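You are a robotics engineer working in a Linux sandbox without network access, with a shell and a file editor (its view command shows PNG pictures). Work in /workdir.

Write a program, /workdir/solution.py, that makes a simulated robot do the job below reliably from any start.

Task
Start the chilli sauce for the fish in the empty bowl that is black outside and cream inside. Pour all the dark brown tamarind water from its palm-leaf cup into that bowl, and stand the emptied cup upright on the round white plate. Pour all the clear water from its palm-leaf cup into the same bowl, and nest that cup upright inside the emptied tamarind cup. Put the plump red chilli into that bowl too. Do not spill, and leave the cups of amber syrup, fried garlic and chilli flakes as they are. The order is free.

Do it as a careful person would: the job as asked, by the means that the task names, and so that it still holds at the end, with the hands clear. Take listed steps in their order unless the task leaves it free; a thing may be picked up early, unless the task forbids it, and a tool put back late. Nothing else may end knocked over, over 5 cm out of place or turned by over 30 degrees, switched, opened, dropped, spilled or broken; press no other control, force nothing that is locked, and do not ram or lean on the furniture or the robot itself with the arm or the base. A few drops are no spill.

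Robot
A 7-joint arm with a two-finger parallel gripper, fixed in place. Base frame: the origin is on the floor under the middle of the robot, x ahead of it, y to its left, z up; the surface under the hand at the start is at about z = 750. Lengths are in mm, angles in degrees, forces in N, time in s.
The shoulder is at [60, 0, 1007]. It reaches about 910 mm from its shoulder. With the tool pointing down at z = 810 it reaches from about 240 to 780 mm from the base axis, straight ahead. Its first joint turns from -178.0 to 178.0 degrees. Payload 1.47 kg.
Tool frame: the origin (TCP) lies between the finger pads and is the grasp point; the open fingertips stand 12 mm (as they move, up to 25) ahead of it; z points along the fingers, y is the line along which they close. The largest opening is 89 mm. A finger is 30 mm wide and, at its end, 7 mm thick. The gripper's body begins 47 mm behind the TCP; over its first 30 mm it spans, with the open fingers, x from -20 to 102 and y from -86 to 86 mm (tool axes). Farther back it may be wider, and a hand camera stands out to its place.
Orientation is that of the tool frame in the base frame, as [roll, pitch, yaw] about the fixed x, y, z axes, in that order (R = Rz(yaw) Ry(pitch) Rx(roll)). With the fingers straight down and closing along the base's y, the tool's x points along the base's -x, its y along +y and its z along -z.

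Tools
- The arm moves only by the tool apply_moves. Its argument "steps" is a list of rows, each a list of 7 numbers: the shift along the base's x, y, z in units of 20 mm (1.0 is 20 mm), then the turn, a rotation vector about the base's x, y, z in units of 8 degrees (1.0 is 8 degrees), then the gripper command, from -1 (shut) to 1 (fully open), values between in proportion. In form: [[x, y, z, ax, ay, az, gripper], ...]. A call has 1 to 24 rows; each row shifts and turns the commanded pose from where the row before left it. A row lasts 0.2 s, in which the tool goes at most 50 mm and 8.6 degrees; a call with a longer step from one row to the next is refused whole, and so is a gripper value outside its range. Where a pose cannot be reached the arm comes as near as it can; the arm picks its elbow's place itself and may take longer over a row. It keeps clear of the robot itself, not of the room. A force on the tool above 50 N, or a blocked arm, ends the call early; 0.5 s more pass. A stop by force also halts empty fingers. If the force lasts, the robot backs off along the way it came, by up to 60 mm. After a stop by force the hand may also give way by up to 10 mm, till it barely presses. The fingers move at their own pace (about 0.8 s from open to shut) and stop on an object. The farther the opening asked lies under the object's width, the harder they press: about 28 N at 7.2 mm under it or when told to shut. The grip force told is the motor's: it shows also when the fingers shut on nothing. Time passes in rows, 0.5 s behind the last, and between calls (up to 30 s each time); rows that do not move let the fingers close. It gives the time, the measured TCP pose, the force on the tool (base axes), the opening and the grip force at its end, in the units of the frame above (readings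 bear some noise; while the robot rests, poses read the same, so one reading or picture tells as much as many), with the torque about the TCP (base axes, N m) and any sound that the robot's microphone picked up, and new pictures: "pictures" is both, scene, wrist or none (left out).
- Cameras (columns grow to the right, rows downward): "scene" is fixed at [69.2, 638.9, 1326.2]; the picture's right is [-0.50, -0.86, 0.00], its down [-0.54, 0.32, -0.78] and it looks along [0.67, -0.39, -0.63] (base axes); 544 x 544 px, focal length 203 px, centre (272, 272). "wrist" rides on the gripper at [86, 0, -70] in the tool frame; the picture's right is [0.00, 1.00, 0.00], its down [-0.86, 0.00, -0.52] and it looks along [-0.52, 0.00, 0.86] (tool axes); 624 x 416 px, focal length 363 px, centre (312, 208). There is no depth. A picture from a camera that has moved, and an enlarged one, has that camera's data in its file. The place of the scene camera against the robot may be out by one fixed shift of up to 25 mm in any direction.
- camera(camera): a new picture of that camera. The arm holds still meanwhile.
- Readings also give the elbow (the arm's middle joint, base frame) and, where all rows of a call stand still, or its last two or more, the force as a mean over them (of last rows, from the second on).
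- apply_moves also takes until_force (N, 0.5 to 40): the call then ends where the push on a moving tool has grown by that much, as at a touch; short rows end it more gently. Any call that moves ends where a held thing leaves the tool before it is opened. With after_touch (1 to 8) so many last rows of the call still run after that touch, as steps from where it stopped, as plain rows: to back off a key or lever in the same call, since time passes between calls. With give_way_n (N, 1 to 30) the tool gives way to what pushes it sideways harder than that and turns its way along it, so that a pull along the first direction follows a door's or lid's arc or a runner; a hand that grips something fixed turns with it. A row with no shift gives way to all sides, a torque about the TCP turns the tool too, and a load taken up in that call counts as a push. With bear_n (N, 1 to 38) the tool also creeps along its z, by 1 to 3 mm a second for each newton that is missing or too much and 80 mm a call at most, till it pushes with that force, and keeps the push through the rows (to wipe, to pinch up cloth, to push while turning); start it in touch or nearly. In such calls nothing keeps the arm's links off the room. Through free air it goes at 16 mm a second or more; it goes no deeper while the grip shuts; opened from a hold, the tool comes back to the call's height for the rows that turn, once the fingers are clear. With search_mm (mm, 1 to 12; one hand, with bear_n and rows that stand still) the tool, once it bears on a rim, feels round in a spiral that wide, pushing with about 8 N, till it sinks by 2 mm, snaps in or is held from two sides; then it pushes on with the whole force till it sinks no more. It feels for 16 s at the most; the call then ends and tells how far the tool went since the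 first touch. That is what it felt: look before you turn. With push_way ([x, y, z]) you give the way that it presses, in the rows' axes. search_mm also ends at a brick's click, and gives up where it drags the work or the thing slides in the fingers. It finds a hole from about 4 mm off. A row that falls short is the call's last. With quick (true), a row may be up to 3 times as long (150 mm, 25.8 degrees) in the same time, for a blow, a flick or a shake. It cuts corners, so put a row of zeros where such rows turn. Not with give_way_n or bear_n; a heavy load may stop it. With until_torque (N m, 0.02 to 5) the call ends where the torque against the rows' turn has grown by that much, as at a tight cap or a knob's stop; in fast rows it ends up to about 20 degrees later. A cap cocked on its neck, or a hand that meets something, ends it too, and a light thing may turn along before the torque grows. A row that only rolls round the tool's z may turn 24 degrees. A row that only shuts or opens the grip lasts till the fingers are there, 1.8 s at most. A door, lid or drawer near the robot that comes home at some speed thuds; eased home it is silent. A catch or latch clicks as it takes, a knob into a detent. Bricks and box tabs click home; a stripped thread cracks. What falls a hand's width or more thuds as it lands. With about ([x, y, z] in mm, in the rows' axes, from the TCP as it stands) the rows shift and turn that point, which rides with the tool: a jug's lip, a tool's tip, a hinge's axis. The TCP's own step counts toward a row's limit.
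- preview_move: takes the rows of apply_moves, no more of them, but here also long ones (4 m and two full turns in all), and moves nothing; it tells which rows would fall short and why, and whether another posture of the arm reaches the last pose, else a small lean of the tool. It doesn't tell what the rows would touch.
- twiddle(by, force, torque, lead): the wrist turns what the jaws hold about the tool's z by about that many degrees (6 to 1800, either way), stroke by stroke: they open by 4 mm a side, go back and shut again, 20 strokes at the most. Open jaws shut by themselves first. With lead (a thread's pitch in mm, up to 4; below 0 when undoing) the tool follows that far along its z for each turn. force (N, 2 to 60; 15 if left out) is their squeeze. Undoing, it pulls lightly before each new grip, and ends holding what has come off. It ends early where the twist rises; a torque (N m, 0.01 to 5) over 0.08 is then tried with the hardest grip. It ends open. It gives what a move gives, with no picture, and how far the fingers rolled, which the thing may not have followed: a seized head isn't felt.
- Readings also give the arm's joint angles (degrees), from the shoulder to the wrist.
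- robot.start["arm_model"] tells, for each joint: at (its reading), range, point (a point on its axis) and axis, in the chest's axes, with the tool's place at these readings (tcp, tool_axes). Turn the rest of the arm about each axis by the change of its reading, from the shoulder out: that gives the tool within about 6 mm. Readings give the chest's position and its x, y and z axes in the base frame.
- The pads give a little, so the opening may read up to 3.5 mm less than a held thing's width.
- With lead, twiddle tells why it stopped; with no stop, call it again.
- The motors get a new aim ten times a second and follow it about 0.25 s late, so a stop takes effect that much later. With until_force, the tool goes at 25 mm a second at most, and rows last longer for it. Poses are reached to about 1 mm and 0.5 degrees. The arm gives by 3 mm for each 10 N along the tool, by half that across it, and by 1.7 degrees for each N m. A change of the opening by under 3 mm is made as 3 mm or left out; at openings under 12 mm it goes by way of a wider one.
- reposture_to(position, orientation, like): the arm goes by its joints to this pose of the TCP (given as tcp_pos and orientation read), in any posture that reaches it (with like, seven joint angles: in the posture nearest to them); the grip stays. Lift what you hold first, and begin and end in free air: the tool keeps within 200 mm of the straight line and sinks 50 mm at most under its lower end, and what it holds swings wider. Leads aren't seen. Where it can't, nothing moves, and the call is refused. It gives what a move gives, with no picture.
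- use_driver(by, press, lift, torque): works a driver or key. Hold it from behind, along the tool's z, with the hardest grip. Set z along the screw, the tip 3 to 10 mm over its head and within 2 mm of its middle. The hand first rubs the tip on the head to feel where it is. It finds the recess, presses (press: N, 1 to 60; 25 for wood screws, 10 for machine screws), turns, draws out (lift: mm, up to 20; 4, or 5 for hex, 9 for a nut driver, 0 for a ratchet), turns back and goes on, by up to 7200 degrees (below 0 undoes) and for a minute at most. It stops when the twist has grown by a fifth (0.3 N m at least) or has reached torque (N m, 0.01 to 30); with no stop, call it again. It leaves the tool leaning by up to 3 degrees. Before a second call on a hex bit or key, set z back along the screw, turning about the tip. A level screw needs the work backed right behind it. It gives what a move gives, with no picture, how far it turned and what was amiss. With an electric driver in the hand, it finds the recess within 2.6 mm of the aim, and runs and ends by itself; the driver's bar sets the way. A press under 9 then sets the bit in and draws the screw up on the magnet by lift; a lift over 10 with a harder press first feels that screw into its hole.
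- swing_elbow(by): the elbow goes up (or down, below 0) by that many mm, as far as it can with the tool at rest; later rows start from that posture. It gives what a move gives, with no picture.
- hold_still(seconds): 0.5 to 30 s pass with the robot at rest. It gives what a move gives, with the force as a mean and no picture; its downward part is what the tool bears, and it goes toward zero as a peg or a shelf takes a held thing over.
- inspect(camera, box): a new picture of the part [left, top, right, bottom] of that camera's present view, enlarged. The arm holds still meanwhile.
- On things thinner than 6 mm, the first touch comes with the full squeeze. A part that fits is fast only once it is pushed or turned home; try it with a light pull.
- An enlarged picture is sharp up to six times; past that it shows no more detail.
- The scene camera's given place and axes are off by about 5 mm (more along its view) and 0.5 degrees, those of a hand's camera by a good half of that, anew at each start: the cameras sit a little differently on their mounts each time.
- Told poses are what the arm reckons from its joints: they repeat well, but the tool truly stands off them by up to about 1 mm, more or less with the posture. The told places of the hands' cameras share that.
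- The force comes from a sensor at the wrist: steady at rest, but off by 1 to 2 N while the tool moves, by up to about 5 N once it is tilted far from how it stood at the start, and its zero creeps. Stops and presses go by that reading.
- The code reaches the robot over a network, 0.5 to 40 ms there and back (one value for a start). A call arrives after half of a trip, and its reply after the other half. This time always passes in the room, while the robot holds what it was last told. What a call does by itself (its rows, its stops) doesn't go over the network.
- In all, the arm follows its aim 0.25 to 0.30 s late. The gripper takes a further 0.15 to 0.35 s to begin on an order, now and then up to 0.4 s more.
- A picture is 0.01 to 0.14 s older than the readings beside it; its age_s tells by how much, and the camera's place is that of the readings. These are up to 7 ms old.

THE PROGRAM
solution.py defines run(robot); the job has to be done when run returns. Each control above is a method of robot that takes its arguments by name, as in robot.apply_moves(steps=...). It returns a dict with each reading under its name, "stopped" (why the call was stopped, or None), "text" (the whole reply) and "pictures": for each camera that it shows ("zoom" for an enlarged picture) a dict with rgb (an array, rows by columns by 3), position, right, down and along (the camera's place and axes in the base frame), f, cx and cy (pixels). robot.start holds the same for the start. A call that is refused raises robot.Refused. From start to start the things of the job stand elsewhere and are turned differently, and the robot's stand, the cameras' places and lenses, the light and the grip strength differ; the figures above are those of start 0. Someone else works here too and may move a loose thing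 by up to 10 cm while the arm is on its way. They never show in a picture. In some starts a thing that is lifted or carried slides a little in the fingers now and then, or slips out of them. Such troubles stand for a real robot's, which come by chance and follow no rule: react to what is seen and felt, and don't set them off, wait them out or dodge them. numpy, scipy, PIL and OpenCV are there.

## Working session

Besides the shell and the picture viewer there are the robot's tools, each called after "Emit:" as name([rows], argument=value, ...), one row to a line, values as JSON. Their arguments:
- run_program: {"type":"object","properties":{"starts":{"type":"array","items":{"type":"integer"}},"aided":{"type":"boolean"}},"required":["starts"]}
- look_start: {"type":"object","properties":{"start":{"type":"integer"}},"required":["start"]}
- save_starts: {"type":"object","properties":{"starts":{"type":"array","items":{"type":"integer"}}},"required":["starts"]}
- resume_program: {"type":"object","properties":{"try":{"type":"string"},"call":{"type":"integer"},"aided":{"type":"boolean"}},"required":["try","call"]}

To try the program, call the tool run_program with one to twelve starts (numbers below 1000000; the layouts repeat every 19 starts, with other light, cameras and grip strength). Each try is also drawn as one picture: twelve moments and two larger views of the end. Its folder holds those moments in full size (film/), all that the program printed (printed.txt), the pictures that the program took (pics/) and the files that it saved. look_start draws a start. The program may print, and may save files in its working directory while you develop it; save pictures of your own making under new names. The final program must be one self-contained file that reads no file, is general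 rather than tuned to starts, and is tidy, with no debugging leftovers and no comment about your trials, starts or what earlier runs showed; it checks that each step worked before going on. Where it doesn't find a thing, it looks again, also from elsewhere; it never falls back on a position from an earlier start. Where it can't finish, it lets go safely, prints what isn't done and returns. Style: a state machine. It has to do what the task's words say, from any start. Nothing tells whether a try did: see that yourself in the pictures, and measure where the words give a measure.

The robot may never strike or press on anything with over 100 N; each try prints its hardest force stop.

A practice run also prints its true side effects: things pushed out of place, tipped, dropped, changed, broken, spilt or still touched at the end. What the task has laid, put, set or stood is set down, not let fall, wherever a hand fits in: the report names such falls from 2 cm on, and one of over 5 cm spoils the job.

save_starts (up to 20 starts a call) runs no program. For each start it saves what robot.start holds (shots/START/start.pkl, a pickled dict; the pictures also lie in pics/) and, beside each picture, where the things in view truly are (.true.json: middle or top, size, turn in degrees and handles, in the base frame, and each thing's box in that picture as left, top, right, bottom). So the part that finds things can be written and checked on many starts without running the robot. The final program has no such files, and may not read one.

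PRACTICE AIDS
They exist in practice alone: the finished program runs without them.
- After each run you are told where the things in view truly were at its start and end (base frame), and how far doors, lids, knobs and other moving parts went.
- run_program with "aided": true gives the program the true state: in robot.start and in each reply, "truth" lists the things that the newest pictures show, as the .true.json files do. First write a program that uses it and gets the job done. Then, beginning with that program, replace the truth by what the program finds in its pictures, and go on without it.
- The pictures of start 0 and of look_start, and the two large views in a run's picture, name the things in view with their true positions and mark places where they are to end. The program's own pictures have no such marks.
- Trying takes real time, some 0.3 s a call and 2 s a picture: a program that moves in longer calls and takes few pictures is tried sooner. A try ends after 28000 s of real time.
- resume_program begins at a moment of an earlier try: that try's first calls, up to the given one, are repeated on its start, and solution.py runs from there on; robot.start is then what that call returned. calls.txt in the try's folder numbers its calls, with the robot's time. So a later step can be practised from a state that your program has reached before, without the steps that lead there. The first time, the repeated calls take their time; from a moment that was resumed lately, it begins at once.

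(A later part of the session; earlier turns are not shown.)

```bash
cd /workdir && sed -n 1,420p src/d_job.py
```

```text
# ---------------------------------------------------------------- the job

CUPS = ("tamarind", "water")
CLEAR = 842.0                                   # whatever travels keeps its underside above this
SURVEY = [np.array([490.0, y, TABLE]) for y in (150.0, 470.0, -170.0)]
SHADING = 165.0                                 # from this near, the hand's shadow takes the glare off a thing
POURS = ((80.0, 1.5), (90.0, 4.0))              # tilt and seconds; the second only if something is left
GOALS = {
    "chilli placed": "the chilli is not in the bowl",
    "tamarind empty": "the tamarind water is not all in the bowl",
    "tamarind placed": "the tamarind cup does not stand on the plate",
    "water empty": "the clear water is not all in the bowl",
    "water placed": "the water cup is not nested in the tamarind cup",
    "water upright": "the water cup was not seen to come to rest upright",
}
MOST_PICKS = 8                                  # of any one thing


class Job:
    """The state machine. Each state is a method that checks its own work and returns the next state."""

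    def __init__(self, robot):
        self.arm = Arm(robot)
        self.things = {}                        # the latest sight of each thing
        self.done = set()
        self.tries = Counter()
        self.item = None                        # what is being handled
        self.flip = 0.0                         # 180 when the held cup's high end is at the heading
        self.grip_width = OPEN                  # the opening when the held cup was gripped
        self.roll = 0.0                         # how far it has rolled since
        self.gripped = None                     # a picture of it just after that, and its rim's points then
        self.view = None                        # the latest picture

    def run(self):
        state = self.survey
        while state is not None:
            try:
                state = state()
            except (Setback, ValueError, cv2.error) as setback:     # the last two: a picture that fits nothing
                print(f"{state.__name__}: {setback}")
                state = self.recover(state, setback)
        for goal, lack in GOALS.items():
            if goal not in self.done:
                print(f"Not done: {lack}.")

    def recover(self, failed, setback):
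        """Back off into free air and choose the state to go on with."""
        arm = self.arm
        self.tries[failed.__name__, self.item] += 1
        again = self.tries[failed.__name__, self.item] < 3
        if isinstance(setback, Dropped):
            self.things[self.item] = Thing(self.item, arm.pose.at_height(TABLE).at)
            if self.item in CUPS and f"{self.item} poured" not in self.done:
                print(f"The {self.item} cup was full when it fell; some may have been spilt.")
        try:
            self.back_off()
        except Setback as trouble:
            print(f"back_off: {trouble}")
        if failed == self.retire:
            return self.retire if again else None
        if failed == self.survey:
            return self.survey if again else self.retire
        if not arm.holding:
            return self.check if failed != self.check or again else self.retire
        if again and failed != self.pick:
            return failed
        return self.park if failed != self.park else self.retire

    # ------------------------------------------------------------ states

    def survey(self):
        """Photograph the table from above, calibrate the camera on the cloth and note where things are."""
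        arm = self.arm
        views = [arm.look()]
        arm.grip(OPEN)
        for place in SURVEY:
            pose = self.viewpoint(place, 520.0, 180.0, CAMERA_LEAN, CAMERA_LEAN)
            if place is SURVEY[0]:
                arm.reposture(pose)
            else:
                arm.move(pose)
            views.append(arm.look())
        arm.mount_error = measure_mount_error(views)
        seen = [thing for view in views[1:] for thing in (
            find_cups(view, WORK_AREA) + find_dishes(view, "bowl", WORK_AREA) + find_dishes(view, "plate", WORK_AREA)
            + find_chillies(view, WORK_AREA) + find_bottles(view))]
        for kind in {thing.kind for thing in seen}:
            self.things[kind] = best([thing for thing in seen if thing.kind == kind])
        return self.choose

    def choose(self):
        """Take up the next part of the job that is still open."""
        self.item = self.next_item()
        self.tries[self.item] += 1
        return self.pick if self.item else self.check

    def pick(self):
        """Find the item, grip it from above and lift it."""
        arm, kind = self.arm, self.item
        opening, slack = (52.0, 8.0) if kind == "chilli" else (OPEN, 4.0)
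        arm.grip(opening)
        thing, grasp, height = self.search(kind, 230.0), None, 55.0
        for _ in range(8):
            grasp = self.plan_grasp(thing, opening, near=grasp)
            self.travel(grasp.shifted(UP * height))
            nearer = self.spot(kind, self.look(), thing.at) if height > 40 else self.sight_again(thing, slack)
            if nearer and height < 40:
                break
            height = 36.0 if nearer and apart(nearer.at, thing.at) < 8 else 55.0
            thing = nearer or self.search(kind, 260.0)
        else:
            raise Setback(f"the {kind} does not stay in one place")
        if arm.lower(grasp, step=4.0) and arm.pose.at[2] > grasp.at[2] + 4:
            raise Setback("the fingers met something on the way down")
        if not arm.close_on(GRIP_WIDTH[kind], gently=kind == "chilli"):
            raise Setback(f"the fingers did not close on the {kind}")
        self.flip = 0.0 if abs(wrap(thing.yaw - grasp.yaw)) < 90 else 180.0
        self.grip_width, self.roll = arm.opening, 0.0
        across = heading(grasp.yaw + 90)
        arm.take_up(Pose(thing.at + across * ((arm.pose.at - thing.at) @ across), grasp.yaw))
        self.gripped = self.portrait()
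        del self.things[kind]
        arm.move(arm.pose.at_height(CLEAR), speed=70.0)
        if kind == "chilli":
            return self.lay_chilli
        if f"{kind} poured" not in self.done:
            return self.pour
        return self.stand if kind == "tamarind" else self.nest

    def lay_chilli(self):
        """Lower the chilli into the bowl until it touches, and let go."""
        arm = self.arm

        def stages(bowl):
            over = self.first_reachable(Pose(bowl.at + UP * (CLEAR - TABLE), arm.outward(bowl.at, twist), pitch)
                                        for pitch in (0, -6, -12) for twist in (0, 30, -30))
            return over.shifted(UP * 15), over.shifted(UP * -12)

        self.approach("bowl", stages)
        arm.lower(arm.pose.at_height(TABLE + 8), force=2.5)
        arm.let_go(40.0)
        arm.move(arm.pose.at_height(CLEAR + 40))
        self.inspect_bowl()
        return self.choose

    def pour(self):
        """Tip the cup over its end, with the lip above the middle of the bowl, until it is empty."""
        arm, kind = self.arm, self.item

        def stages(bowl):
            level = self.plan_pour(bowl)(0.0)
            return level.shifted(heading(level.yaw) * 30 + UP * 15), level

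        tipped = self.plan_pour(self.approach("bowl", stages))
        for tilt, seconds in POURS:
            arm.follow(lambda share: tipped(tilt * share), speed=60.0, spin=11.0)
            arm.wait(seconds)
            arm.follow(lambda share: tipped(tilt * (1 - share)), speed=120.0, spin=25.0)
            self.level_cup()
            if not holds_liquid(arm.look(), self.held_rim, arm.pose):
                self.done.add(f"{kind} empty")
                break
        self.done.add(f"{kind} poured")
        return self.stand if kind == "tamarind" else self.park

    def stand(self):
        """Stand the emptied tamarind cup on the flat middle of the plate."""
        arm = self.arm

        def stages(plate):
            seat = self.first_reachable(Pose(arm.handier(plate.at, 25.0), arm.outward(plate.at, twist))
                                        for twist in (90, -90, 60, -60, 30, -30, 0))
            return seat.at_height(PLATE_FLOOR + 60), seat.at_height(PLATE_FLOOR + 25)

        self.approach("plate", stages)
        self.touch_down(PLATE_FLOOR)
        self.release(PLATE_FLOOR)
        self.inspect_plate()
        return self.choose

    def park(self):
        """Set the held thing down on bare cloth near the plate, to be picked up afresh."""
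        arm = self.arm
        goal = self.things["plate"].at if "plate" in self.things else arm.pose.at

        def room(place):
            return min([85.0] + [apart(place, thing.at) - OBSTACLES[kind][0]
                                 for kind, thing in self.things.items() if kind in OBSTACLES])

        def merit(place):
            return room(place) - 0.1 * apart(place, goal)

        places = [np.array([x, y, TABLE]) for x in range(330, 581, 25) for y in range(-200, 451, 25)]
        places = [place for place in places if room(place) > 65]
        while places:
            place = max(places, key=merit)
            view = self.look_at(place, 300.0)
            free = [spot for spot in places if apart(spot, place) < 80 and is_bare(view, spot, 65.0)]
            if free:
                place = max(free, key=merit)
                self.travel(self.first_reachable(Pose(place + UP * 25, arm.outward(place, twist))
                                                 for twist in (0, 45, -45, 90, -90)))
                self.level_cup()
                self.touch_down(TABLE)
                self.release(TABLE)
                return self.choose
            places = [spot for spot in places if apart(spot, place) > 80]
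        raise Setback("there is no free place on the table")

    def nest(self):
        """Seat the emptied water cup in the tamarind cup, pointing the same way.

        A cup that is let go askew or above its seat may jump, so one that has slid or does not seat is gripped anew.
        """
        def stages(lower):
            seat = self.first_reachable(Pose(lower.at, lower.yaw + self.flip + more) for more in (0, 180))
            return seat.at_height(NEST_FLOOR + 75), seat.at_height(NEST_FLOOR + 45)

        if "tamarind placed" not in self.done:
            return self.park
        may_regrip = self.tries["water"] < MOST_PICKS
        self.approach("tamarind", stages)
        if may_regrip and not self.looks_as_in(self.gripped, grain=1):
            return self.park
        self.centre_lower_cup()
        if may_regrip and not self.looks_as_in(self.gripped, grain=1):
            return self.park
        seated = self.touch_down(NEST_FLOOR) < 1.5 and self.looks_as_in(self.gripped, grain=1)
        if may_regrip and not seated:
            return self.park
        self.note("water upright", self.release(NEST_FLOOR))
        self.inspect_plate()
        return self.choose

    def check(self):
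        """Look at the bowl and the plate; whatever is not as it should be is taken up again."""
        self.inspect_bowl()
        self.inspect_plate()
        return self.choose if self.next_item() else self.retire

    def retire(self):
        """Let go of anything still held, as low as it goes, and take the hand up out of the way."""
        arm = self.arm
        if arm.holding:
            arm.lower(arm.pose.at_height(TABLE - 5))
            arm.let_go(arm.opening + 20)
        self.back_off()
        self.look_from(SURVEY[0], 450.0)
        return None

    # ------------------------------------------------------------ handling

    def next_item(self):
        for item in ("chilli",) + CUPS:
            waiting = item == "water" and "water poured" in self.done and "tamarind placed" not in self.done
            if f"{item} placed" not in self.done and not waiting and self.tries[item] < MOST_PICKS:
                return item
        return None

    def approach(self, kind, stages):
        """Carry the load through stages(vessel), making sure at each that the vessel stays put; returns it."""
        vessel = self.things.get(kind) or self.search(kind, 250.0)
        for _ in range(4):
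            sight = vessel
            for stage, slack in enumerate((8.0, 4.0) if SHAPES[kind].round else (4.0, 4.0)):
                self.level_cup()
                self.travel(stages(vessel)[stage])
                sight = self.sight_again(sight, slack)
                if sight is None:
                    break
            else:
                self.level_cup()
                return vessel
            vessel = self.search(kind, 250.0)
        raise Setback(f"the {kind} does not stay in one place")

    def level_cup(self):
        """Allow for a held cup having rolled between the fingers, which narrows their opening."""
        arm = self.arm
        if self.item not in CUPS:
            return
        size = float(np.degrees(np.arccos(min(arm.opening / self.grip_width, 1.0))))
        if abs(size - abs(self.roll)) < 10:
            return
        pose = arm.pose
        guesses = []
        for roll in (size, -size):
            rolled = replace(pose, roll=pose.roll + roll - self.roll)
            guesses.append(rolled.shifted(pose.points(UP * 30) - rolled.points(UP * 30)))
        first = fits_better(arm.look(), *map(self.held_points, guesses))
        self.roll = size if first else -size
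        arm.take_up(guesses[0 if first else 1])
        arm.move(pose, speed=60.0, spin=20.0)

    def centre_lower_cup(self):
        """Sway the held cup just above its seat, less each time, which nudges the lower cup into line."""
        arm = self.arm
        over = arm.pose.at_height(NEST_FLOOR + 3.8)
        ways = np.array([(1, 0, 0), (-1, 0, 0), (0, 0, 0), (0, 0.8, 0), (0, -0.8, 0), (0, 0, 0)])
        if not arm.lower(over.shifted(UP * 5)):
            arm.feel([over] + [replace(over, at=over.points(size * way)) for size in (5, 3.5, 2) for way in ways], 4.0)

    def touch_down(self, floor):
        """Lower the held thing until it rests, trying again after an early touch; tells its height over the floor."""
        for _ in range(3):
            self.arm.lower(self.arm.pose.at_height(floor - 4), force=2.5, step=1.0)
            height = self.arm.pose.at[2] - floor
            if height < 0.8:
                break
        if height > 22:
            raise Setback("something is in the way of the load")
        return height

    def release(self, floor):
        """Let go of the thing that stands on this floor and lift the hand off; tells whether it kept still."""
        arm = self.arm
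        self.things[self.item] = Thing(self.item, arm.pose.at_height(floor).at, arm.pose.yaw + self.flip)
        standing = self.portrait()
        arm.let_go(arm.opening + 20)
        kept_still = self.looks_as_in(standing, grain=3)
        arm.move(arm.pose.shifted(UP * 60), speed=120.0)
        arm.grip(OPEN)
        return kept_still

    def back_off(self):
        """Go straight up out of whatever is near, and hold the hand or its load level."""
        arm = self.arm
        if not arm.holding and arm.reading["grasp_force"] > 1.0:
            arm.let_go(min(arm.opening + 20, OPEN))
        pose = arm.pose
        arm.move(pose.shifted(UP * max(10.0, CLEAR - self.underside(pose))), speed=80.0)
        if arm.holding:
            arm.move(Pose(arm.pose.at, pose.yaw), speed=80.0, spin=20.0)

    # ------------------------------------------------------------ looking

    def look(self):
        """A picture with the held thing masked out."""
        self.view = self.arm.look()
        if self.arm.holding:
            self.view.hide(self.held_points(self.arm.pose), margin=6)
        return self.view

    def look_at(self, place, distance):
        self.look_from(place, distance)
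        return self.look()

    @property
    def held_rim(self):
        if self.item == "chilli":
            return np.array([(x, y, 9.0) for x in (-55, 55) for y in (-22, 22)])
        return SHAPES[self.item].rim @ turn(self.flip).T

    def held_points(self, pose):
        return pose.points(np.vstack([self.held_rim, self.held_rim * (0.45, 0.55, 0.0)]))

    def portrait(self):
        """A picture of the held thing, and points round its inside."""
        return self.arm.look(), self.arm.pose.points(self.held_rim * (0.95, 0.9, 1.0))

    def looks_as_in(self, portrait, grain):
        """Whether the thing between the fingers still looks as in this portrait."""
        before, points = portrait
        return likeness(before, self.arm.look(), points, grain) > 0.3

    def spot(self, kind, view, near):
        """The thing of this kind in this view, near a place or anywhere; None if it does not show."""
        area = WORK_AREA if near is None else around(near, 130.0)
        if kind == "chilli":
            found = find_chillies(view, area)
        elif kind not in CUPS:
            found = find_dishes(view, kind, area)
        elif f"{kind} poured" not in self.done:
            found = [cup for cup in find_cups(view, area) if cup.kind == kind]
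        else:
            found = [cup for foot in (PLATE_FLOOR, TABLE)
                     for cup in find_emptied_cups(view, kind, foot, area, self.things.get(kind))
                     if (foot > TABLE) == self.is_at("plate", cup.at, 80.0) and not self.is_other_cup(cup)]
        if found:
            self.things[kind] = best(found)
        return best(found)

    def is_at(self, kind, place, reach):
        return kind in self.things and apart(place, self.things[kind].at) < reach

    def is_other_cup(self, cup):
        """The two cups look much alike when empty, so their last places tell them apart."""
        if cup.kind == "water":
            return self.is_at("tamarind", cup.at, 30.0)
        return cup.at[2] == TABLE and self.is_at("water", cup.at, 30.0)

    def sight_again(self, thing, slack):
        """The thing as a new picture shows it, if it is still within slack of its place."""
        view = self.look()
        if thing.kind == "chilli":
            again = best(find_chillies(view, around(thing.at, 30.0)))
        else:
            again = refit(view, view.contrast(thing.at[2]), thing)
        there = again and again.support > 0.65 and again.seen > 0.12 and apart(again.at, thing.at) < slack
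        return again if there else None

    def search(self, kind, distance):
        """Look at a thing; if it does not show, look from close by, from higher up and over the whole table."""
        for _ in range(3):
            if kind in self.things:
                place = self.things[kind].at
                thing = (self.spot(kind, self.look_at(place + UP * 30, distance), place)
                         or self.spot(kind, self.look_at(place + UP * 30, SHADING), place))
                if thing and apart(thing.at, place) < 45:
                    return thing
                if thing:
                    continue
            last = [self.things.pop(kind).at] if kind in self.things else []
            if not any(self.spot(kind, self.look_at(place, 400.0), None) for place in last + SURVEY):
                break
        raise Setback(f"the {kind} cannot be found")

    def inspect_bowl(self):
        bowl = self.search("bowl", 240.0)
        self.note("chilli placed", chilli_shows_in(self.view, bowl))
```

```bash
cd /workdir && sed -n 420,560p src/d_job.py; cat dev/harness.py; cat dev/expbase.py; cat dev/lg2.sh; ls dev; tail -30 solution.py
```

```text
        self.note("chilli placed", chilli_shows_in(self.view, bowl))

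    def inspect_plate(self):
        plate = self.search("plate", 270.0)
        last = self.things.get("tamarind")

        def cup_in(view):
            return best(find_emptied_cups(view, "tamarind", PLATE_FLOOR, around(plate.at, 50.0), last))

        cup = cup_in(self.view)
        if cup is None or cup.support < 0.9:
            cup = cup_in(self.look_at(plate.at + UP * 30, SHADING)) or cup
        self.note("tamarind placed", cup is not None)
        self.note("water placed", cup is not None and gap_share(self.view, cup) > 0.2)
        if cup:
            self.things["tamarind"] = cup

    def note(self, goal, holds):
        (self.done.add if holds else self.done.discard)(goal)

    # ------------------------------------------------------------ planning

    def clearance(self, pose, opening=None, but=()):
        """The least gap between the hand in this pose and the things on the table."""
        points = self.arm.hand(pose, opening)
        gaps = [np.inf]
        for kind, thing in self.things.items():
            if kind in OBSTACLES and kind not in but:
                radius, top = OBSTACLES[kind]
                aside = np.linalg.norm(points[:, :2] - thing.at[:2], axis=1) - radius
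                gaps.append(np.maximum(aside, points[:, 2] - top - (thing.at[2] - TABLE)).min())
        return float(min(gaps))

    def first_reachable(self, poses, gap=12.0):
        for pose in poses:
            if self.arm.reaches(pose) and self.clearance(pose, but=("plate", "bowl") + CUPS) > gap:
                return pose
        raise Setback("the place is out of reach")

    def viewpoint(self, place, distance, yaw, pitch, off_axis):
        """The pose that has the place in view, off_axis degrees from the fingers' direction."""
        pose = Pose(np.zeros(3), yaw, pitch)
        tcp, tool_axes = self.arm.hold.tool(pose)
        ray = turn(0.0, -off_axis) @ UP
        return replace(pose, at=place - tool_axes @ (CAMERA + distance * ray) - tcp)

    def look_from(self, place, distance):
        """Bring the camera about this far from the place; a held cup stays level."""
        arm = self.arm
        lean = float(np.interp(apart(place, arm.joints.shoulder), [330, 520], [0, 25]))
        pitches = [0.0] if arm.holding and self.item in CUPS else [lean, lean + 12, lean - 12]
        now = float(np.clip(arm.twist(arm.pose), -90, 90)) if arm.holding else 0.0
        off_axis = 15.0 if arm.holding else 25.0
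        poses = (self.viewpoint(place, distance + further, arm.outward(place, twist), pitch, off_axis)
                 for further in (0, 50, -50, -100) for pitch in pitches for twist in (now, 0, 45, -45, 90, -90))
        self.travel(self.first_reachable((pose for pose in poses if self.underside(pose) > CLEAR - 12), gap=35.0))

    def underside(self, pose):
        points = self.arm.hand(pose)
        if self.arm.holding:
            points = np.vstack([points, self.held_points(pose)])
        return float(points[:, 2].min())

    def travel(self, goal):
        """Go to the goal above everything low and round the bottle."""
        arm = self.arm
        speed = 110.0 if arm.holding else 220.0

        def raised(pose):
            return pose.shifted(UP * max(0.0, CLEAR - 12 - self.underside(pose)))

        short = 35.0 if self.underside(goal) > CLEAR - 20 else 15.0
        if apart(arm.pose.at, goal.at) < short and abs(wrap(arm.pose.yaw - goal.yaw)) < 15:
            arm.move(goal, speed)
            return
        if raised(arm.pose).at[2] > arm.pose.at[2] + 3:
            arm.move(raised(arm.pose), speed)
        start, end = arm.pose, raised(goal)

        def room(tuck):
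            return min(self.clearance(arm.between(start, end, share, tuck), but=set(OBSTACLES) - {"bottle"})
                       for share in np.linspace(0.1, 0.9, 9))

        arm.move(end, speed, tuck=max((0.0, 60.0, 130.0), key=lambda tuck: min(room(tuck), 40.0)))
        if end.at[2] > goal.at[2] + 0.5:
            arm.move(goal, speed)

    def plan_grasp(self, thing, opening, near=None):
        """The grip across the thing that leans least, keeps clear of its neighbours, has it in view and lifts it."""
        arm = self.arm
        to_nest = thing.kind == "water" and "water poured" in self.done
        at = thing.at + UP * (NEST_GRIP_HEIGHT if to_nest else GRIP_HEIGHT[thing.kind])
        leans = sorted(((pitch, roll) for pitch in range(-12, 13, 3) for roll in range(-6, 7, 3)),
                       key=lambda lean: abs(lean[0]) + 3 * abs(lean[1]))
        options = []
        for yaw in (thing.yaw, thing.yaw + 180.0):
            if near is not None and abs(wrap(yaw - near.yaw)) > 90:
                continue
            for pitch, roll in leans:
                pose = Pose(at, yaw, pitch, roll)
                if abs(arm.twist(pose)) < 160 and arm.reaches(pose) and arm.reaches(pose.shifted(UP * (CLEAR - TABLE))):
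                    room = self.clearance(pose, opening, but=(thing.kind,))
                    cost = abs(pitch) + 3 * abs(roll) + abs(arm.twist(pose)) / 20 + 3 * max(0.0, 12 - room)
                    behind_bowl = self.is_at("bowl", at - heading(yaw) * 50, 76.0)
                    options.append((cost + 10 * behind_bowl, pose))
                    break
        if not options:
            raise Setback(f"the {thing.kind} is out of reach")
        return min(options, key=lambda option: option[0])[1]

    def plan_pour(self, bowl):
        """The held cup's pose for each tilt, facing a way in which the arm can tip it as far as possible."""
        arm = self.arm
        lip = max(self.held_rim, key=lambda point: point[0])
        aim = arm.handier(bowl.at, 18.0)

        def facing(yaw, most):
            def tipped(tilt):
                tilt = min(tilt, most)
                height = np.interp(tilt, [0, 35, 80], [CLEAR - 8 + lip[2], 835, 828])
                ahead = heading(yaw) * np.interp(tilt, [0, 20], [22, 0])
                return Pose(aim + ahead + UP * (height - TABLE) - turn(yaw, tilt) @ lip, yaw, tilt)
            return tipped

        side = 1.0 if arm.twist(arm.pose) > -20 else -1.0
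        for most, _ in reversed(POURS):
            for twist in (90, 105, 75, 120, 60, -90, -105, -75, -120, -60):
                tipped = facing(arm.outward(aim, side * twist), most)
                poses = [tipped(tilt) for tilt in (0, 30, 60, most)]
                if all(arm.reaches(pose) and self.clearance(pose, but=("bowl",)) > 15 for pose in poses):
                    return tipped
        raise Setback("the arm cannot tip the cup over the bowl")


def run(robot):
    Job(robot).run()


# ---- development harness
import pickle as _pk
FAULTS={}
class _Spy:
    def __init__(s, robot):
        s._r = robot; s.Refused = robot.Refused; s.start = robot.start; s.log = []; s.n = 0; s.job = None
    def __getattr__(s, name):
        f = getattr(s._r, name)
        def g(**k):
            key=(s.state, s.job.item)
            if name=='apply_moves' and key in FAULTS and s.job.arm.holding:
                FAULTS[key]-=1
                if FAULTS[key]<0:
                    del FAULTS[key]; print('INJECT drop',key,s.n)
                    s._r.apply_moves(steps=[[0,0,0,0,0,0,min(1,2*(s.job.arm.opening+14)/89-1)]])
            r = f(**k); s.n += 1
            j = s.job
            s.log.append(dict(n=s.n, name=name, reply={a: b for a, b in r.items() if a != 'pictures'}, item=j.item, flip=j.flip, hold=(j.arm.hold.shift, j.arm.hold.axes), held=j.arm.holding, err=j.arm.mount_error, state=s.state))
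            if r.get('stopped') and 'as much as was asked' not in r['stopped']: print('  #', s.n, 'STOPPED', r['stopped'][:150])
            for line in r['text'].split('\n'):
                if 'sound' in line or 'out of reach' in line: print('  #', s.n, line[:200])
            return r
        return g
def run(robot):
    np.set_printoptions(suppress=True, precision=1, linewidth=170)
    import builtins, traceback, sys
    f = open('log.txt', 'w')
    global print
    def print(*a):
        t = ' '.join(str(x) for x in a).replace('np.float64', ''); f.write(t + '\n'); f.flush()
        if not t.startswith(' '): builtins.print(t[:200])
    spy = _Spy(robot); job = Job(spy); spy.job = job; spy.state = ''
    for name in ('survey', 'choose', 'pick', 'lay_chilli', 'pour', 'park', 'check', 'retire', 'stand', 'nest'):
        if hasattr(job, name):
            def mk(fn, name):
                def w():
                    spy.state = name; print(' >', name, job.item, 'call', spy.n, 't', job.arm.reading['clock'], 'J', job.arm.reading['joint angles'])
                    return fn()
                w.__name__ = name
                return w
            setattr(job, name, mk(getattr(job, name), name))
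    G=globals()
    def wrapf(name,fmt):
        fn=G[name]
        def w(*a,**k):
            r=fn(*a,**k); print('  '+name,spy.n,fmt(r,a)); return r
        G[name]=w
    wrapf('likeness',lambda r,a:'%d:%.2f'%(a[3],r)); wrapf('gap_share',lambda r,a:'%.2f sup %.2f'%(r,a[1].support)); wrapf('holds_liquid',lambda r,a:r); wrapf('chilli_shows_in',lambda r,a:r)
    def wrapm(name,fmt):
        fn=getattr(job,name)
        def w(*a,**k):
            r=fn(*a,**k); t=fmt(r,a)
            if t: print('  '+name,spy.n,t)
            return r
        setattr(job,name,w)
    wrapm('sight_again',lambda r,a:'%s %.2f %.2f %.1f'%(r.kind,r.support,r.seen,apart(r.at,a[0].at)) if r else 'GONE '+a[0].kind)
    wrapm('touch_down',lambda r,a:'%.1f'%r)
    wrapm('level_cup',lambda r,a:job.roll and 'roll %.0f'%job.roll)
    wrapm('spot',lambda r,a:'%s %.2f %.2f'%(r.kind,r.support,r.seen) if r else 'NONE '+a[0])
    try: job.run()
    finally: _pk.dump(spy.log, open('log.pkl', 'wb'))
def setup(robot):
    class R2:
        Refused=robot.Refused; start=robot.start
        def __getattr__(s,n): return getattr(robot,n)
    Kinematics.__init__=lambda s,st: setattr(s,'shoulder',np.array([60.,0,1007]))
    r0=robot.hold_still(seconds=0.5); R2.start=r0
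    arm=Arm(R2())
    def truth():
        arm._call('camera',camera='wrist')
        d={t['name']:t for t in arm.reading['truth']}
        return d.get('tamarind cup'),d.get('water cup')
    return arm,truth
def near(y,ref): return y+(0 if abs(wrap(y-ref))<90 else 180)
for r in "$@"; do echo "== $r $(tail -1 $r/calls.txt | cut -d' ' -f1)"; grep -v "^ >\|spot [0-9]* [a-z]* [01]\|sight_again [0-9]* [a-z]\|chilli_shows_in [0-9]* True\|holds_liquid [0-9]* False" $r/log.txt | awk '{if($1=="touch_down")printf "|td %s ",$3; else if($1=="likeness")printf "%s ",$3; else if($1=="gap_share")printf "g%s ",$3; else if($1=="level_cup")printf "r%s ",$4; else printf "[%s] ",substr($0,1,90)}'; echo; done
base.py
bright.py
cal.py
cal2.py
cal3.py
cal4.py
chk.py
cupfit.py
cyc2.py
cyc3.py
cycexp.py
dist.py
e1.py
e2.py
e3.py
e4.py
ends.py
ev1.py
ev2.py
ev3.py
ev4.py
ev5.py
ev6.py
expbase.py
final_v1.py
final_v2.py
flipm.py
fn.sh
freeh.py
freeh2.py
gripexp.py
harness.py
inhand.py
kin.py
lg.py
lg2.sh
lib.py
mid.py
nest2.py
nest3.py
nest4.py
nestchk.py
nestexp.py
nestpics.py
off.py
pic.py
pics.py
pivot.py
pivot2.py
plate1.py
pollexp.py
polls.py
probe.py
reachmap.py
reachmap2.py
reachmap3.py
reachmap4.py
regress.py
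rel.py
rel2.py
rimfit.py
sheet.py
slid.py
slipexp.py
sub.py
sum.py
t1.py
t2.py
t3.py
tilt1.py
x1.py
x2.py
                return w
            setattr(job, name, mk(getattr(job, name), name))
    G=globals()
    def wrapf(name,fmt):
        fn=G[name]
        def w(*a,**k):
            r=fn(*a,**k); print('  '+name,spy.n,fmt(r,a)); return r
        G[name]=w
    wrapf('likeness',lambda r,a:'%d:%.2f'%(a[3],r)); wrapf('gap_share',lambda r,a:'%.2f sup %.2f'%(r,a[1].support)); wrapf('holds_liquid',lambda r,a:r); wrapf('chilli_shows_in',lambda r,a:r)
    def wrapm(name,fmt):
        fn=getattr(job,name)
        def w(*a,**k):
            r=fn(*a,**k); t=fmt(r,a)
            if t: print('  '+name,spy.n,t)
            return r
        setattr(job,name,w)
    wrapm('sight_again',lambda r,a:'%s %.2f %.2f %.1f'%(r.kind,r.support,r.seen,apart(r.at,a[0].at)) if r else 'GONE '+a[0].kind)
    wrapm('touch_down',lambda r,a:'%.1f'%r)
    wrapm('level_cup',lambda r,a:job.roll and 'roll %.0f'%job.roll)
    wrapm('spot',lambda r,a:'%s %.2f %.2f'%(r.kind,r.support,r.seen) if r else 'NONE '+a[0])
    try: job.run()
    finally: _pk.dump(spy.log, open('log.pkl', 'wb'))

_lk=likeness; _cnt=[0]
def likeness(*a):
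    r=_lk(*a)
    if a[3]==1:
        _cnt[0]+=1
        if _cnt[0]==3: return -1.0
    return r
```

```bash
cd /workdir && cat src/b_see.py
```

```text
# ---------------------------------------------------------------- seeing

class View:
    """A picture with its camera, and the parts of it that the hand hides."""

    def __init__(self, picture, mount_error):
        self.rgb = cv2.GaussianBlur(picture["rgb"].astype(np.float32), (0, 0), 0.7)
        self.told_eye = np.array(picture["position"], float)
        self.told_axes = np.array([picture[k] for k in ("right", "down", "along")], float)
        self.f = picture["f"]
        self.centre = np.array([picture["cx"], picture["cy"]]) - 0.5
        self.hidden = np.zeros(self.rgb.shape[:2], np.uint8)
        self.remount(mount_error)

    def remount(self, error):
        """Allow for the camera sitting off on its mount: a shift and a turn, both in its own axes."""
        self.eye = self.told_eye + error[:3] @ self.told_axes
        self.axes = Rotation.from_rotvec(error[3:], degrees=True).as_matrix() @ self.told_axes

    def depth(self, points):
        return np.maximum((points - self.eye) @ self.axes[2], 1.0)

    def project(self, points):
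        return (points - self.eye) @ self.axes[:2].T * (self.f / self.depth(points))[..., None] + self.centre

    def on_level(self, uv, z):
        rays = np.c_[(uv - self.centre) / self.f, np.ones(len(uv))] @ self.axes
        return self.eye + rays * ((z - self.eye[2]) / rays[:, 2:])

    def silhouette(self, points):
        hull = cv2.convexHull(self.project(points).round().astype(np.int32))
        return cv2.fillConvexPoly(np.zeros_like(self.hidden), hull, 1)

    def hide(self, points, margin=3):
        self.hidden |= cv2.dilate(self.silhouette(points), disc(2 * margin))

    def pixels(self, image, uv):
        """The image at these pixel places; NaN where they are hidden or outside the picture."""
        uv = np.ascontiguousarray(uv, np.float32)
        grid = uv.reshape(len(uv), -1, 2)
        values = cv2.remap(image, grid, None, cv2.INTER_LINEAR)
        unseen = cv2.remap(self.hidden, grid, None, cv2.INTER_NEAREST, borderValue=1)
        values[unseen > 0] = np.nan
        return values.reshape(uv.shape[:-1] + image.shape[2:])

    def colours(self, points):
        values = self.pixels(self.rgb, self.project(points))
        return values[np.isfinite(values[..., 0])]

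    def plan(self, image, z, area, step):
        """The image as seen from straight above in the plane at height z, and the place of each cell."""
        x, y = np.meshgrid(np.arange(area[0], area[1], step), np.arange(area[2], area[3], step), indexing="ij")
        places = np.stack([x, y, np.full_like(x, z)], -1)
        return self.pixels(image, self.project(places)), places

    def paleness(self):
        """High on the cream and white things, low on the cloth."""
        pale = self.rgb[..., :2].min(-1)
        return pale / max(float(np.percentile(pale, 97)), 1.0)

    def yellowness(self):
        """High on palm leaf, low on white china and on the cloth."""
        smooth = cv2.GaussianBlur(self.rgb, (0, 0), 0.8)
        return 4.0 * (smooth[..., :2].min(-1) - smooth[..., 2]) / (smooth.max(-1) + 40)

    def contrast(self, foot):
        """The image in which a vessel with its foot at this height stands out."""
        return self.paleness() if foot == TABLE else self.yellowness()

    def redness(self):
        return np.log((self.rgb[..., 0] + 12) / (self.rgb[..., 1] + 12))


def around(place, reach):
    return place[0] - reach, place[0] + reach, place[1] - reach, place[1] + reach


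def disc(size):
    size = 2 * int(size / 2) + 1
    return cv2.getStructuringElement(cv2.MORPH_ELLIPSE, (size, size))


def matching_spots(first, second, reach):
    """Pixel places of the same spots of the tablecloth in two views, which disagree by less than reach."""
    step, patch = 1.25, 22
    play = int(reach / step)
    plans = [view.plan(view.rgb[..., 1].copy(), TABLE, WORK_AREA, step) for view in (first, second)]
    (a, places), (b, _) = plans
    here, there = [], []
    for i in range(patch + play, a.shape[0] - patch - play, 30):
        for j in range(patch + play, a.shape[1] - patch - play, 30):
            spot = a[i - patch:i + patch + 1, j - patch:j + patch + 1]
            field = b[i - patch - play:i + patch + play + 1, j - patch - play:j + patch + play + 1]
            if not np.isfinite(spot.sum() + field.sum()) or np.abs(np.diff(spot)).mean() < 4:
                continue
            match = cv2.matchTemplate(field, spot, cv2.TM_CCOEFF_NORMED)
            u, v = np.unravel_index(match.argmax(), match.shape)
            if match[u, v] < 0.7 or min(u, v) == 0 or max(u, v) == 2 * play:
                continue
            fine = [(c[0] - c[2]) / (2 * (c[0] - 2 * c[1] + c[2]) - 1e-9)
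                    for c in (match[u - 1:u + 2, v], match[u, v - 1:v + 2])]
            here.append(places[i, j])
            there.append(places[i, j] + np.r_[(np.add((u, v), fine) - play) * step, 0])
    return first.project(np.reshape(here, (-1, 3))), second.project(np.reshape(there, (-1, 3)))


def measure_mount_error(views):
    """The wrist camera's mounting error that makes these views agree about the most spots of the tablecloth.

    The cloth's pattern repeats, so the search is narrow and begins from several guesses.
    """
    usual = np.array([3.0, 3.0, 3.0, 0.3, 0.3, 0.3])

    def remount(error):
        for view in views:
            view.remount(error)

    def misses(error, pairs):
        remount(error)
        gaps = [(a.on_level(ua, TABLE) - b.on_level(ub, TABLE))[:, :2].ravel() for a, b, ua, ub in pairs]
        return np.concatenate(gaps + [error / usual])

    def settle(error):
        for reach in (16.0, 8.0):
            remount(error)
            pairs = [(a, b, *matching_spots(a, b, reach)) for i, a in enumerate(views) for b in views[i + 1:]]
            error = least_squares(misses, error, loss="soft_l1", f_scale=0.5, x_scale=usual, args=(pairs,)).x
        return int(np.sum(np.abs(misses(error, pairs)) < 0.6)), error

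    guesses = [np.array([x, y, 0.0, 0.0, 0.0, 0.0]) for x, y in ((0, 0), (6, 6), (6, -6), (-6, 6), (-6, -6))]
    error = max(map(settle, guesses), key=lambda outcome: outcome[0])[1]
    remount(error)
    return error


def likely_places(view, image, shape, foot, area, most):
    """Rough (x, y, yaw) of places where the image is high just inside the shape's rim and low just outside."""
    step = 4.0 if shape.round else 2.5
    border = shape.length / 2 + 14
    plan, places = view.plan(image, foot + shape.height, np.add(area, [-border, border] * 2), step)
    seen = np.isfinite(plan).astype(np.float32)
    plan = cv2.morphologyEx(np.nan_to_num(plan, nan=9.0), cv2.MORPH_OPEN, disc(3)) * seen
    half = int(border / step)
    yaws = [0] if shape.round else range(0, 180, 15)
    scores = []
    for yaw in yaws:
        mask = np.zeros((2 * half + 1,) * 2, np.uint8)
        outline = (shape.rim @ turn(yaw).T)[:, 1::-1] / step + half
        cv2.fillPoly(mask, [(outline * 16).astype(np.int32)], 1, shift=4)
        inset = (ndimage.distance_transform_edt(mask) - ndimage.distance_transform_edt(1 - mask)) * step
        means, shares = [], []
        for band in ((inset > 0) & (inset <= 9), (inset < 0) & (inset >= -9)):
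            kernel = band.astype(np.float32) / band.sum()
            shares.append(cv2.filter2D(seen, -1, kernel, borderType=cv2.BORDER_CONSTANT))
            means.append(cv2.filter2D(plan, -1, kernel, borderType=cv2.BORDER_CONSTANT) / (shares[-1] + 0.05))
        scores.append((means[0] - means[1]) * (np.minimum(*shares) > (0.25 if shape.round else 0.5)))
    top = np.max(scores, 0)
    peaks = np.argwhere((top == ndimage.maximum_filter(top, int(40 / step))) & (top > 0.1))
    peaks = sorted(map(tuple, peaks), key=lambda cell: -top[cell])[:most]
    return [(*places[cell][:2], yaws[int(np.argmax([s[cell] for s in scores]))]) for cell in peaks]


def fit_outline(view, image, outline, guess, slack, spans):
    """Move outline(parameters) onto the edges where the image falls off outward; little slack holds one back.

    Returns the parameters, the share of the visible outline that lies on an edge, and the visible share.
    """
    guess = fitted = np.array(guess, float)
    for span in spans:
        points = outline(fitted)
        uv = view.project(points)
        scale = (view.f / view.depth(points))[:, None]
        along = np.roll(uv, -1, 0) - np.roll(uv, 1, 0)
        along /= np.linalg.norm(along, axis=1, keepdims=True) + 1e-9
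        out = along[:, ::-1] * (-1, 1)
        pitch, side = 0.25, int(np.clip(span, 2.0, 4.0) / 0.25)
        offsets = np.arange(-int(span / pitch) - side, int(span / pitch) + side + 1) * pitch
        line = uv[:, None] + (out * scale)[:, None] * offsets[:, None]
        profile = np.mean([view.pixels(image, line + (along * scale * s)[:, None]) for s in (-1.2, 0, 1.2)], 0)
        visible = np.isfinite(profile).all(1)
        taper = np.linspace(0.3, 1.0, side)
        kernel = np.r_[taper, 0, -taper[::-1]] / taper.sum()
        fall = ndimage.correlate1d(np.nan_to_num(profile), kernel, axis=1)[:, side:-side]
        offsets = offsets[side:-side]
        pick = np.argmax(fall * np.exp(-0.5 * (offsets / span) ** 2), 1)
        edge = visible & (fall[np.arange(len(pick)), pick] > 0.07) & (np.abs(offsets[pick]) < span - pitch)
        if edge.sum() < 10:
            return fitted, 0.0, float(visible.mean())
        target = uv + out * scale * offsets[pick][:, None]

        def misses(parameters):
            off = ((view.project(outline(parameters)) - target) * out / scale).sum(1)
            return np.r_[off[edge], (parameters - guess) / slack]

        fitted = least_squares(misses, fitted, loss="cauchy", f_scale=max(span / 4, 0.6), max_nfev=12).x
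    on_edge = np.exp(-0.5 * (misses(fitted)[:edge.sum()] / (0.6 * spans[-1])) ** 2)
    return fitted, float(on_edge.sum() / visible.sum()), float(visible.mean())


def refit(view, image, thing):
    """The thing, moved to where its rim fits the picture best; the rim may seem a little high or low."""
    shape, foot = SHAPES[thing.kind], thing.at[2]

    def outline(parameters):
        x, y, yaw, rise = parameters
        return shape.rim @ turn(yaw).T + (x, y, foot + 7.0 * np.tanh(rise / 7.0))

    spans = (9.0, 5.0, 3.5) if shape.round else (7.0, 4.0, 2.5, 2.0)
    (x, y, yaw, _), support, seen = fit_outline(
        view, image, outline, (*thing.at[:2], thing.yaw, 0.0), (1e3, 1e3, 1e3, 0.7), spans)
    return Thing(thing.kind, np.array([x, y, foot]), wrap(yaw), support, seen)


def fit_vessel(view, image, kind, foot, guess):
    """The vessel of this kind that fits best near the guess (x, y, yaw), whichever way it points."""
    fits = []
    for turns in [(0,)] if SHAPES[kind].round else [(0, 180), (25, 205, -25, 155)]:
        fits += [refit(view, image, Thing(kind, np.array([*guess[:2], foot]), guess[2] + more)) for more in turns]
        fit = max(fits, key=lambda thing: thing.support)
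        if not 0.3 < fit.support < 0.85:
            break
    return fit


def cup_contents(view, cup):
    """What a cup holds, from the colour in its middle as a share of its wall's colour; None if hidden."""
    rim = SHAPES[cup.kind].rim
    wall = view.colours(cup.points(rim * (0.88, 0.88, 0.9)))
    middle = view.colours(cup.points(np.vstack([rim * (s, s, 0) + UP * 16 for s in (0.1, 0.2, 0.3, 0.38)])))
    if len(wall) < 10 or len(middle) < 150:
        return None
    cream = np.percentile(wall, 70, axis=0)
    cream = np.where(cream > 250, LEAF * (cream / LEAF).max(), cream)       # overexposed channels
    red, green, blue = np.median(middle, 0) / cream
    grain = np.median(np.abs(middle[4:, 1] - middle[:-4, 1])) / cream[1]
    if cream[:2].min() < 0.4 * np.percentile(view.rgb[::4, ::4, 1], 97):
        return None
    if grain > 0.035:
        return "garlic"
    if red < 0.55 and green < 0.85 * red + 0.07:
        return "tamarind"
    if blue < 0.85 * red:
        return "syrup"
    return "water" if blue > 1.02 * red and green < 0.9 else "nothing"


def find_cups(view, area):
    """The cups that stand on the table in this area, each named after what it holds."""
    image = view.paleness()
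    cups = []
    for guess in likely_places(view, image, SHAPES["tamarind"], TABLE, area, 8):
        cup = fit_vessel(view, image, "tamarind", TABLE, guess)
        contents = cup_contents(view, cup)
        if contents in SHAPES:
            cup = fit_vessel(view, image, contents, TABLE, (*cup.at[:2], cup.yaw))
            if cup.support > 0.7 and cup.seen > 0.55 and cup_contents(view, cup) == contents:
                cups.append(cup)
    return cups


def find_dishes(view, kind, area):
    """Bowls or plates in this area: a round rim of the right size with a pale, even lining."""
    image = view.paleness()
    shape = SHAPES[kind]
    dishes = []
    for guess in likely_places(view, image, shape, TABLE, area, 3):
        dish = fit_vessel(view, image, kind, TABLE, guess)
        lining = view.pixels(image, view.project(dish.points(shape.rim * (0.9, 0.9, 1.0))))
        lining = lining[np.isfinite(lining)]
        if dish.support > 0.87 and dish.seen > 0.35 and len(lining) and np.percentile(lining, 20) > 0.5:
            dishes.append(dish)
    return dishes


def find_emptied_cups(view, kind, foot, area, last):
    """Cups of this kind with nothing dark in them that stand at this height, on the cloth or on the plate.

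    The last sight of the cup, if there is one, is a further place to look, as glare may leave its rim faint.
    """
    image = view.contrast(foot)
    guesses = likely_places(view, image, SHAPES[kind], foot, area, 4)
    if last and last.at[2] == foot and inside(area, last.at):
        guesses.append((*last.at[:2], last.yaw))
    cups = [fit_vessel(view, image, kind, foot, guess) for guess in guesses]
    return [cup for cup in cups
            if cup.support > 0.7 and cup.seen > 0.55 and cup_contents(view, cup) in ("nothing", "water")]


def holds_liquid(view, rim, pose):
    """Whether the lower wall of a held cup, on the side that faces the camera, is tinted or darkened."""
    far = rim[rim[:, 0] > 10]
    lower, upper = (view.colours(pose.points(far * scale)) for scale in ((0.56, 0.6, 0.3), (0.85, 0.85, 0.8)))
    if not (len(lower) and len(upper)):
        return False
    red, green, blue = np.median(lower, 0) / np.median(upper, 0)
    return bool(blue > 1.06 * red or green < 0.47)


def gap_share(view, cup):
    """How much of a cup's rim has the dark gap inside it that a nested cup leaves."""
    rim = SHAPES[cup.kind].rim
    rings = np.stack([cup.points(rim * (s, s, 1.0)) for s in np.linspace(0.78, 1.0, 16)])
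    shade = view.pixels(view.paleness(), view.project(rings))
    return float(np.mean(shade.min(0) < 0.7 * np.nanpercentile(shade, 80, axis=0)))


def likeness(before, after, points, grain):
    """How well the markings within these points match in a later picture from the same hand, from 0 to 1.

    A grain of 1 notices a shift by a millimetre; coarser ones overlook more.
    """
    play = 6 * (grain - 1)
    inner = np.s_[play:before.hidden.shape[0] - play, play:before.hidden.shape[1] - play]
    mask = cv2.erode(before.silhouette(points) & (1 - before.hidden), disc(10 * grain)).astype(np.float32)
    shades = [np.log(view.rgb[..., 1] + 10) for view in (before, after)]
    then, now = (cv2.GaussianBlur(shade, (0, 0), grain) - cv2.GaussianBlur(shade, (0, 0), 3 * grain)
                 for shade in shades)
    return float(cv2.matchTemplate(now, then[inner], cv2.TM_CCORR_NORMED, mask=mask[inner]).max())


def is_bare(view, place, reach):
    """Whether nearly all round this place is in view, with nothing pale on the tablecloth."""
    plan, places = view.plan(view.paleness(), TABLE + 10, around(place, reach), 2.5)
    near = np.linalg.norm(places[..., :2] - place[:2], axis=-1) < reach
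    solid = cv2.morphologyEx(np.nan_to_num(plan), cv2.MORPH_OPEN, disc(7))
    return bool(np.isnan(plan[near]).mean() < 0.15 and solid[near].max() < 0.62)


def blobs(view, mask, z):
    """Each patch of a mask as points on the level z, with its area in square mm."""
    labels, _ = ndimage.label(mask & (view.hidden == 0))
    for index, box in enumerate(ndimage.find_objects(labels), 1):
        rows, columns = np.nonzero(labels[box] == index)
        if len(rows) > 25:
            points = view.on_level(np.c_[columns + box[1].start, rows + box[0].start], z)
            depth = view.depth(points)
            yield points, float(np.sum(depth ** 3) / view.f ** 2 / abs(view.eye[2] - z))


def inside(area, place):
    return area[0] <= place[0] <= area[1] and area[2] <= place[1] <= area[3]


def red_mask(view):
    red = (view.redness() > 0.85) & (view.rgb[..., 2] > 0.75 * view.rgb[..., 1])
    return ndimage.binary_fill_holes(cv2.morphologyEx(red.astype(np.uint8), cv2.MORPH_CLOSE, disc(5)))


def find_chillies(view, area, foot=TABLE):
    """Plump red chillies in this area, each by the middle of its body and the way it runs there."""
    chillies = []
    for points, size in blobs(view, red_mask(view), foot + 9.0):
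        middle = points.mean(0)
        flat = points[:, :2] - middle[:2]
        way = np.linalg.eigh(flat.T @ flat)[1][:, 1]
        along = flat @ way
        waist = np.abs(along) < 13
        if not (inside(area, middle) and 55 < np.ptp(along) < 100 and 650 < size < 1700 and waist.any()):
            continue
        across = flat @ (-way[1], way[0])
        slope, offset = np.polyfit(along[waist], across[waist], 1)
        if 12 < size / np.ptp(along) < 22 and np.ptp(across[waist]) < 30:
            yaw = np.degrees(np.arctan2(way[1], way[0]) + np.arctan(slope))
            chillies.append(Thing("chilli", middle + (-way[1] * offset, way[0] * offset, -9.0), yaw, seen=size / 1200))
    return chillies


def find_bottles(view):
    """The tall sauce bottle, by the purple band of its label (its purple cap shows farther from the camera)."""
    white = np.percentile(view.rgb.reshape(-1, 3), 97, axis=0)
    red, green, blue = np.moveaxis((view.rgb + 10) / white, -1, 0)
    purple = ((blue > 1.15 * green) & (blue > 1.1 * red) & (red > 0.93 * green)).astype(np.uint8)
    bottles = []
    for points, size in blobs(view, cv2.morphologyEx(purple, cv2.MORPH_CLOSE, disc(9)) > 0, TABLE + 70):
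        label = points.mean(0)
        if size > 150 and inside(WORK_AREA, label):
            behind = (label - view.eye) * (1, 1, 0)
            bottles.append(Thing("bottle", label + 25 * behind / np.linalg.norm(behind) - 70 * UP, seen=size / 1000))
    return sorted(bottles, key=lambda bottle: apart(bottle.at, view.eye))[:1]


def chilli_shows_in(view, bowl):
    patches = blobs(view, red_mask(view), TABLE + 20)
    return sum(size for points, size in patches if apart(points.mean(0), bowl.at) < 50) > 250


def fits_better(view, first, second):
    """Whether the first of two guesses at a held cup's points covers more palm leaf than the second."""
    masks = [view.silhouette(points) > 0 for points in (first, second)]
    leaf = cv2.morphologyEx(view.yellowness() * view.paleness(), cv2.MORPH_OPEN, disc(7))
    return bool(leaf[masks[0] & ~masks[1]].mean() > leaf[masks[1] & ~masks[0]].mean())


def best(things):
    return max(things, key=lambda thing: thing.support * (1 + thing.seen), default=None)
```

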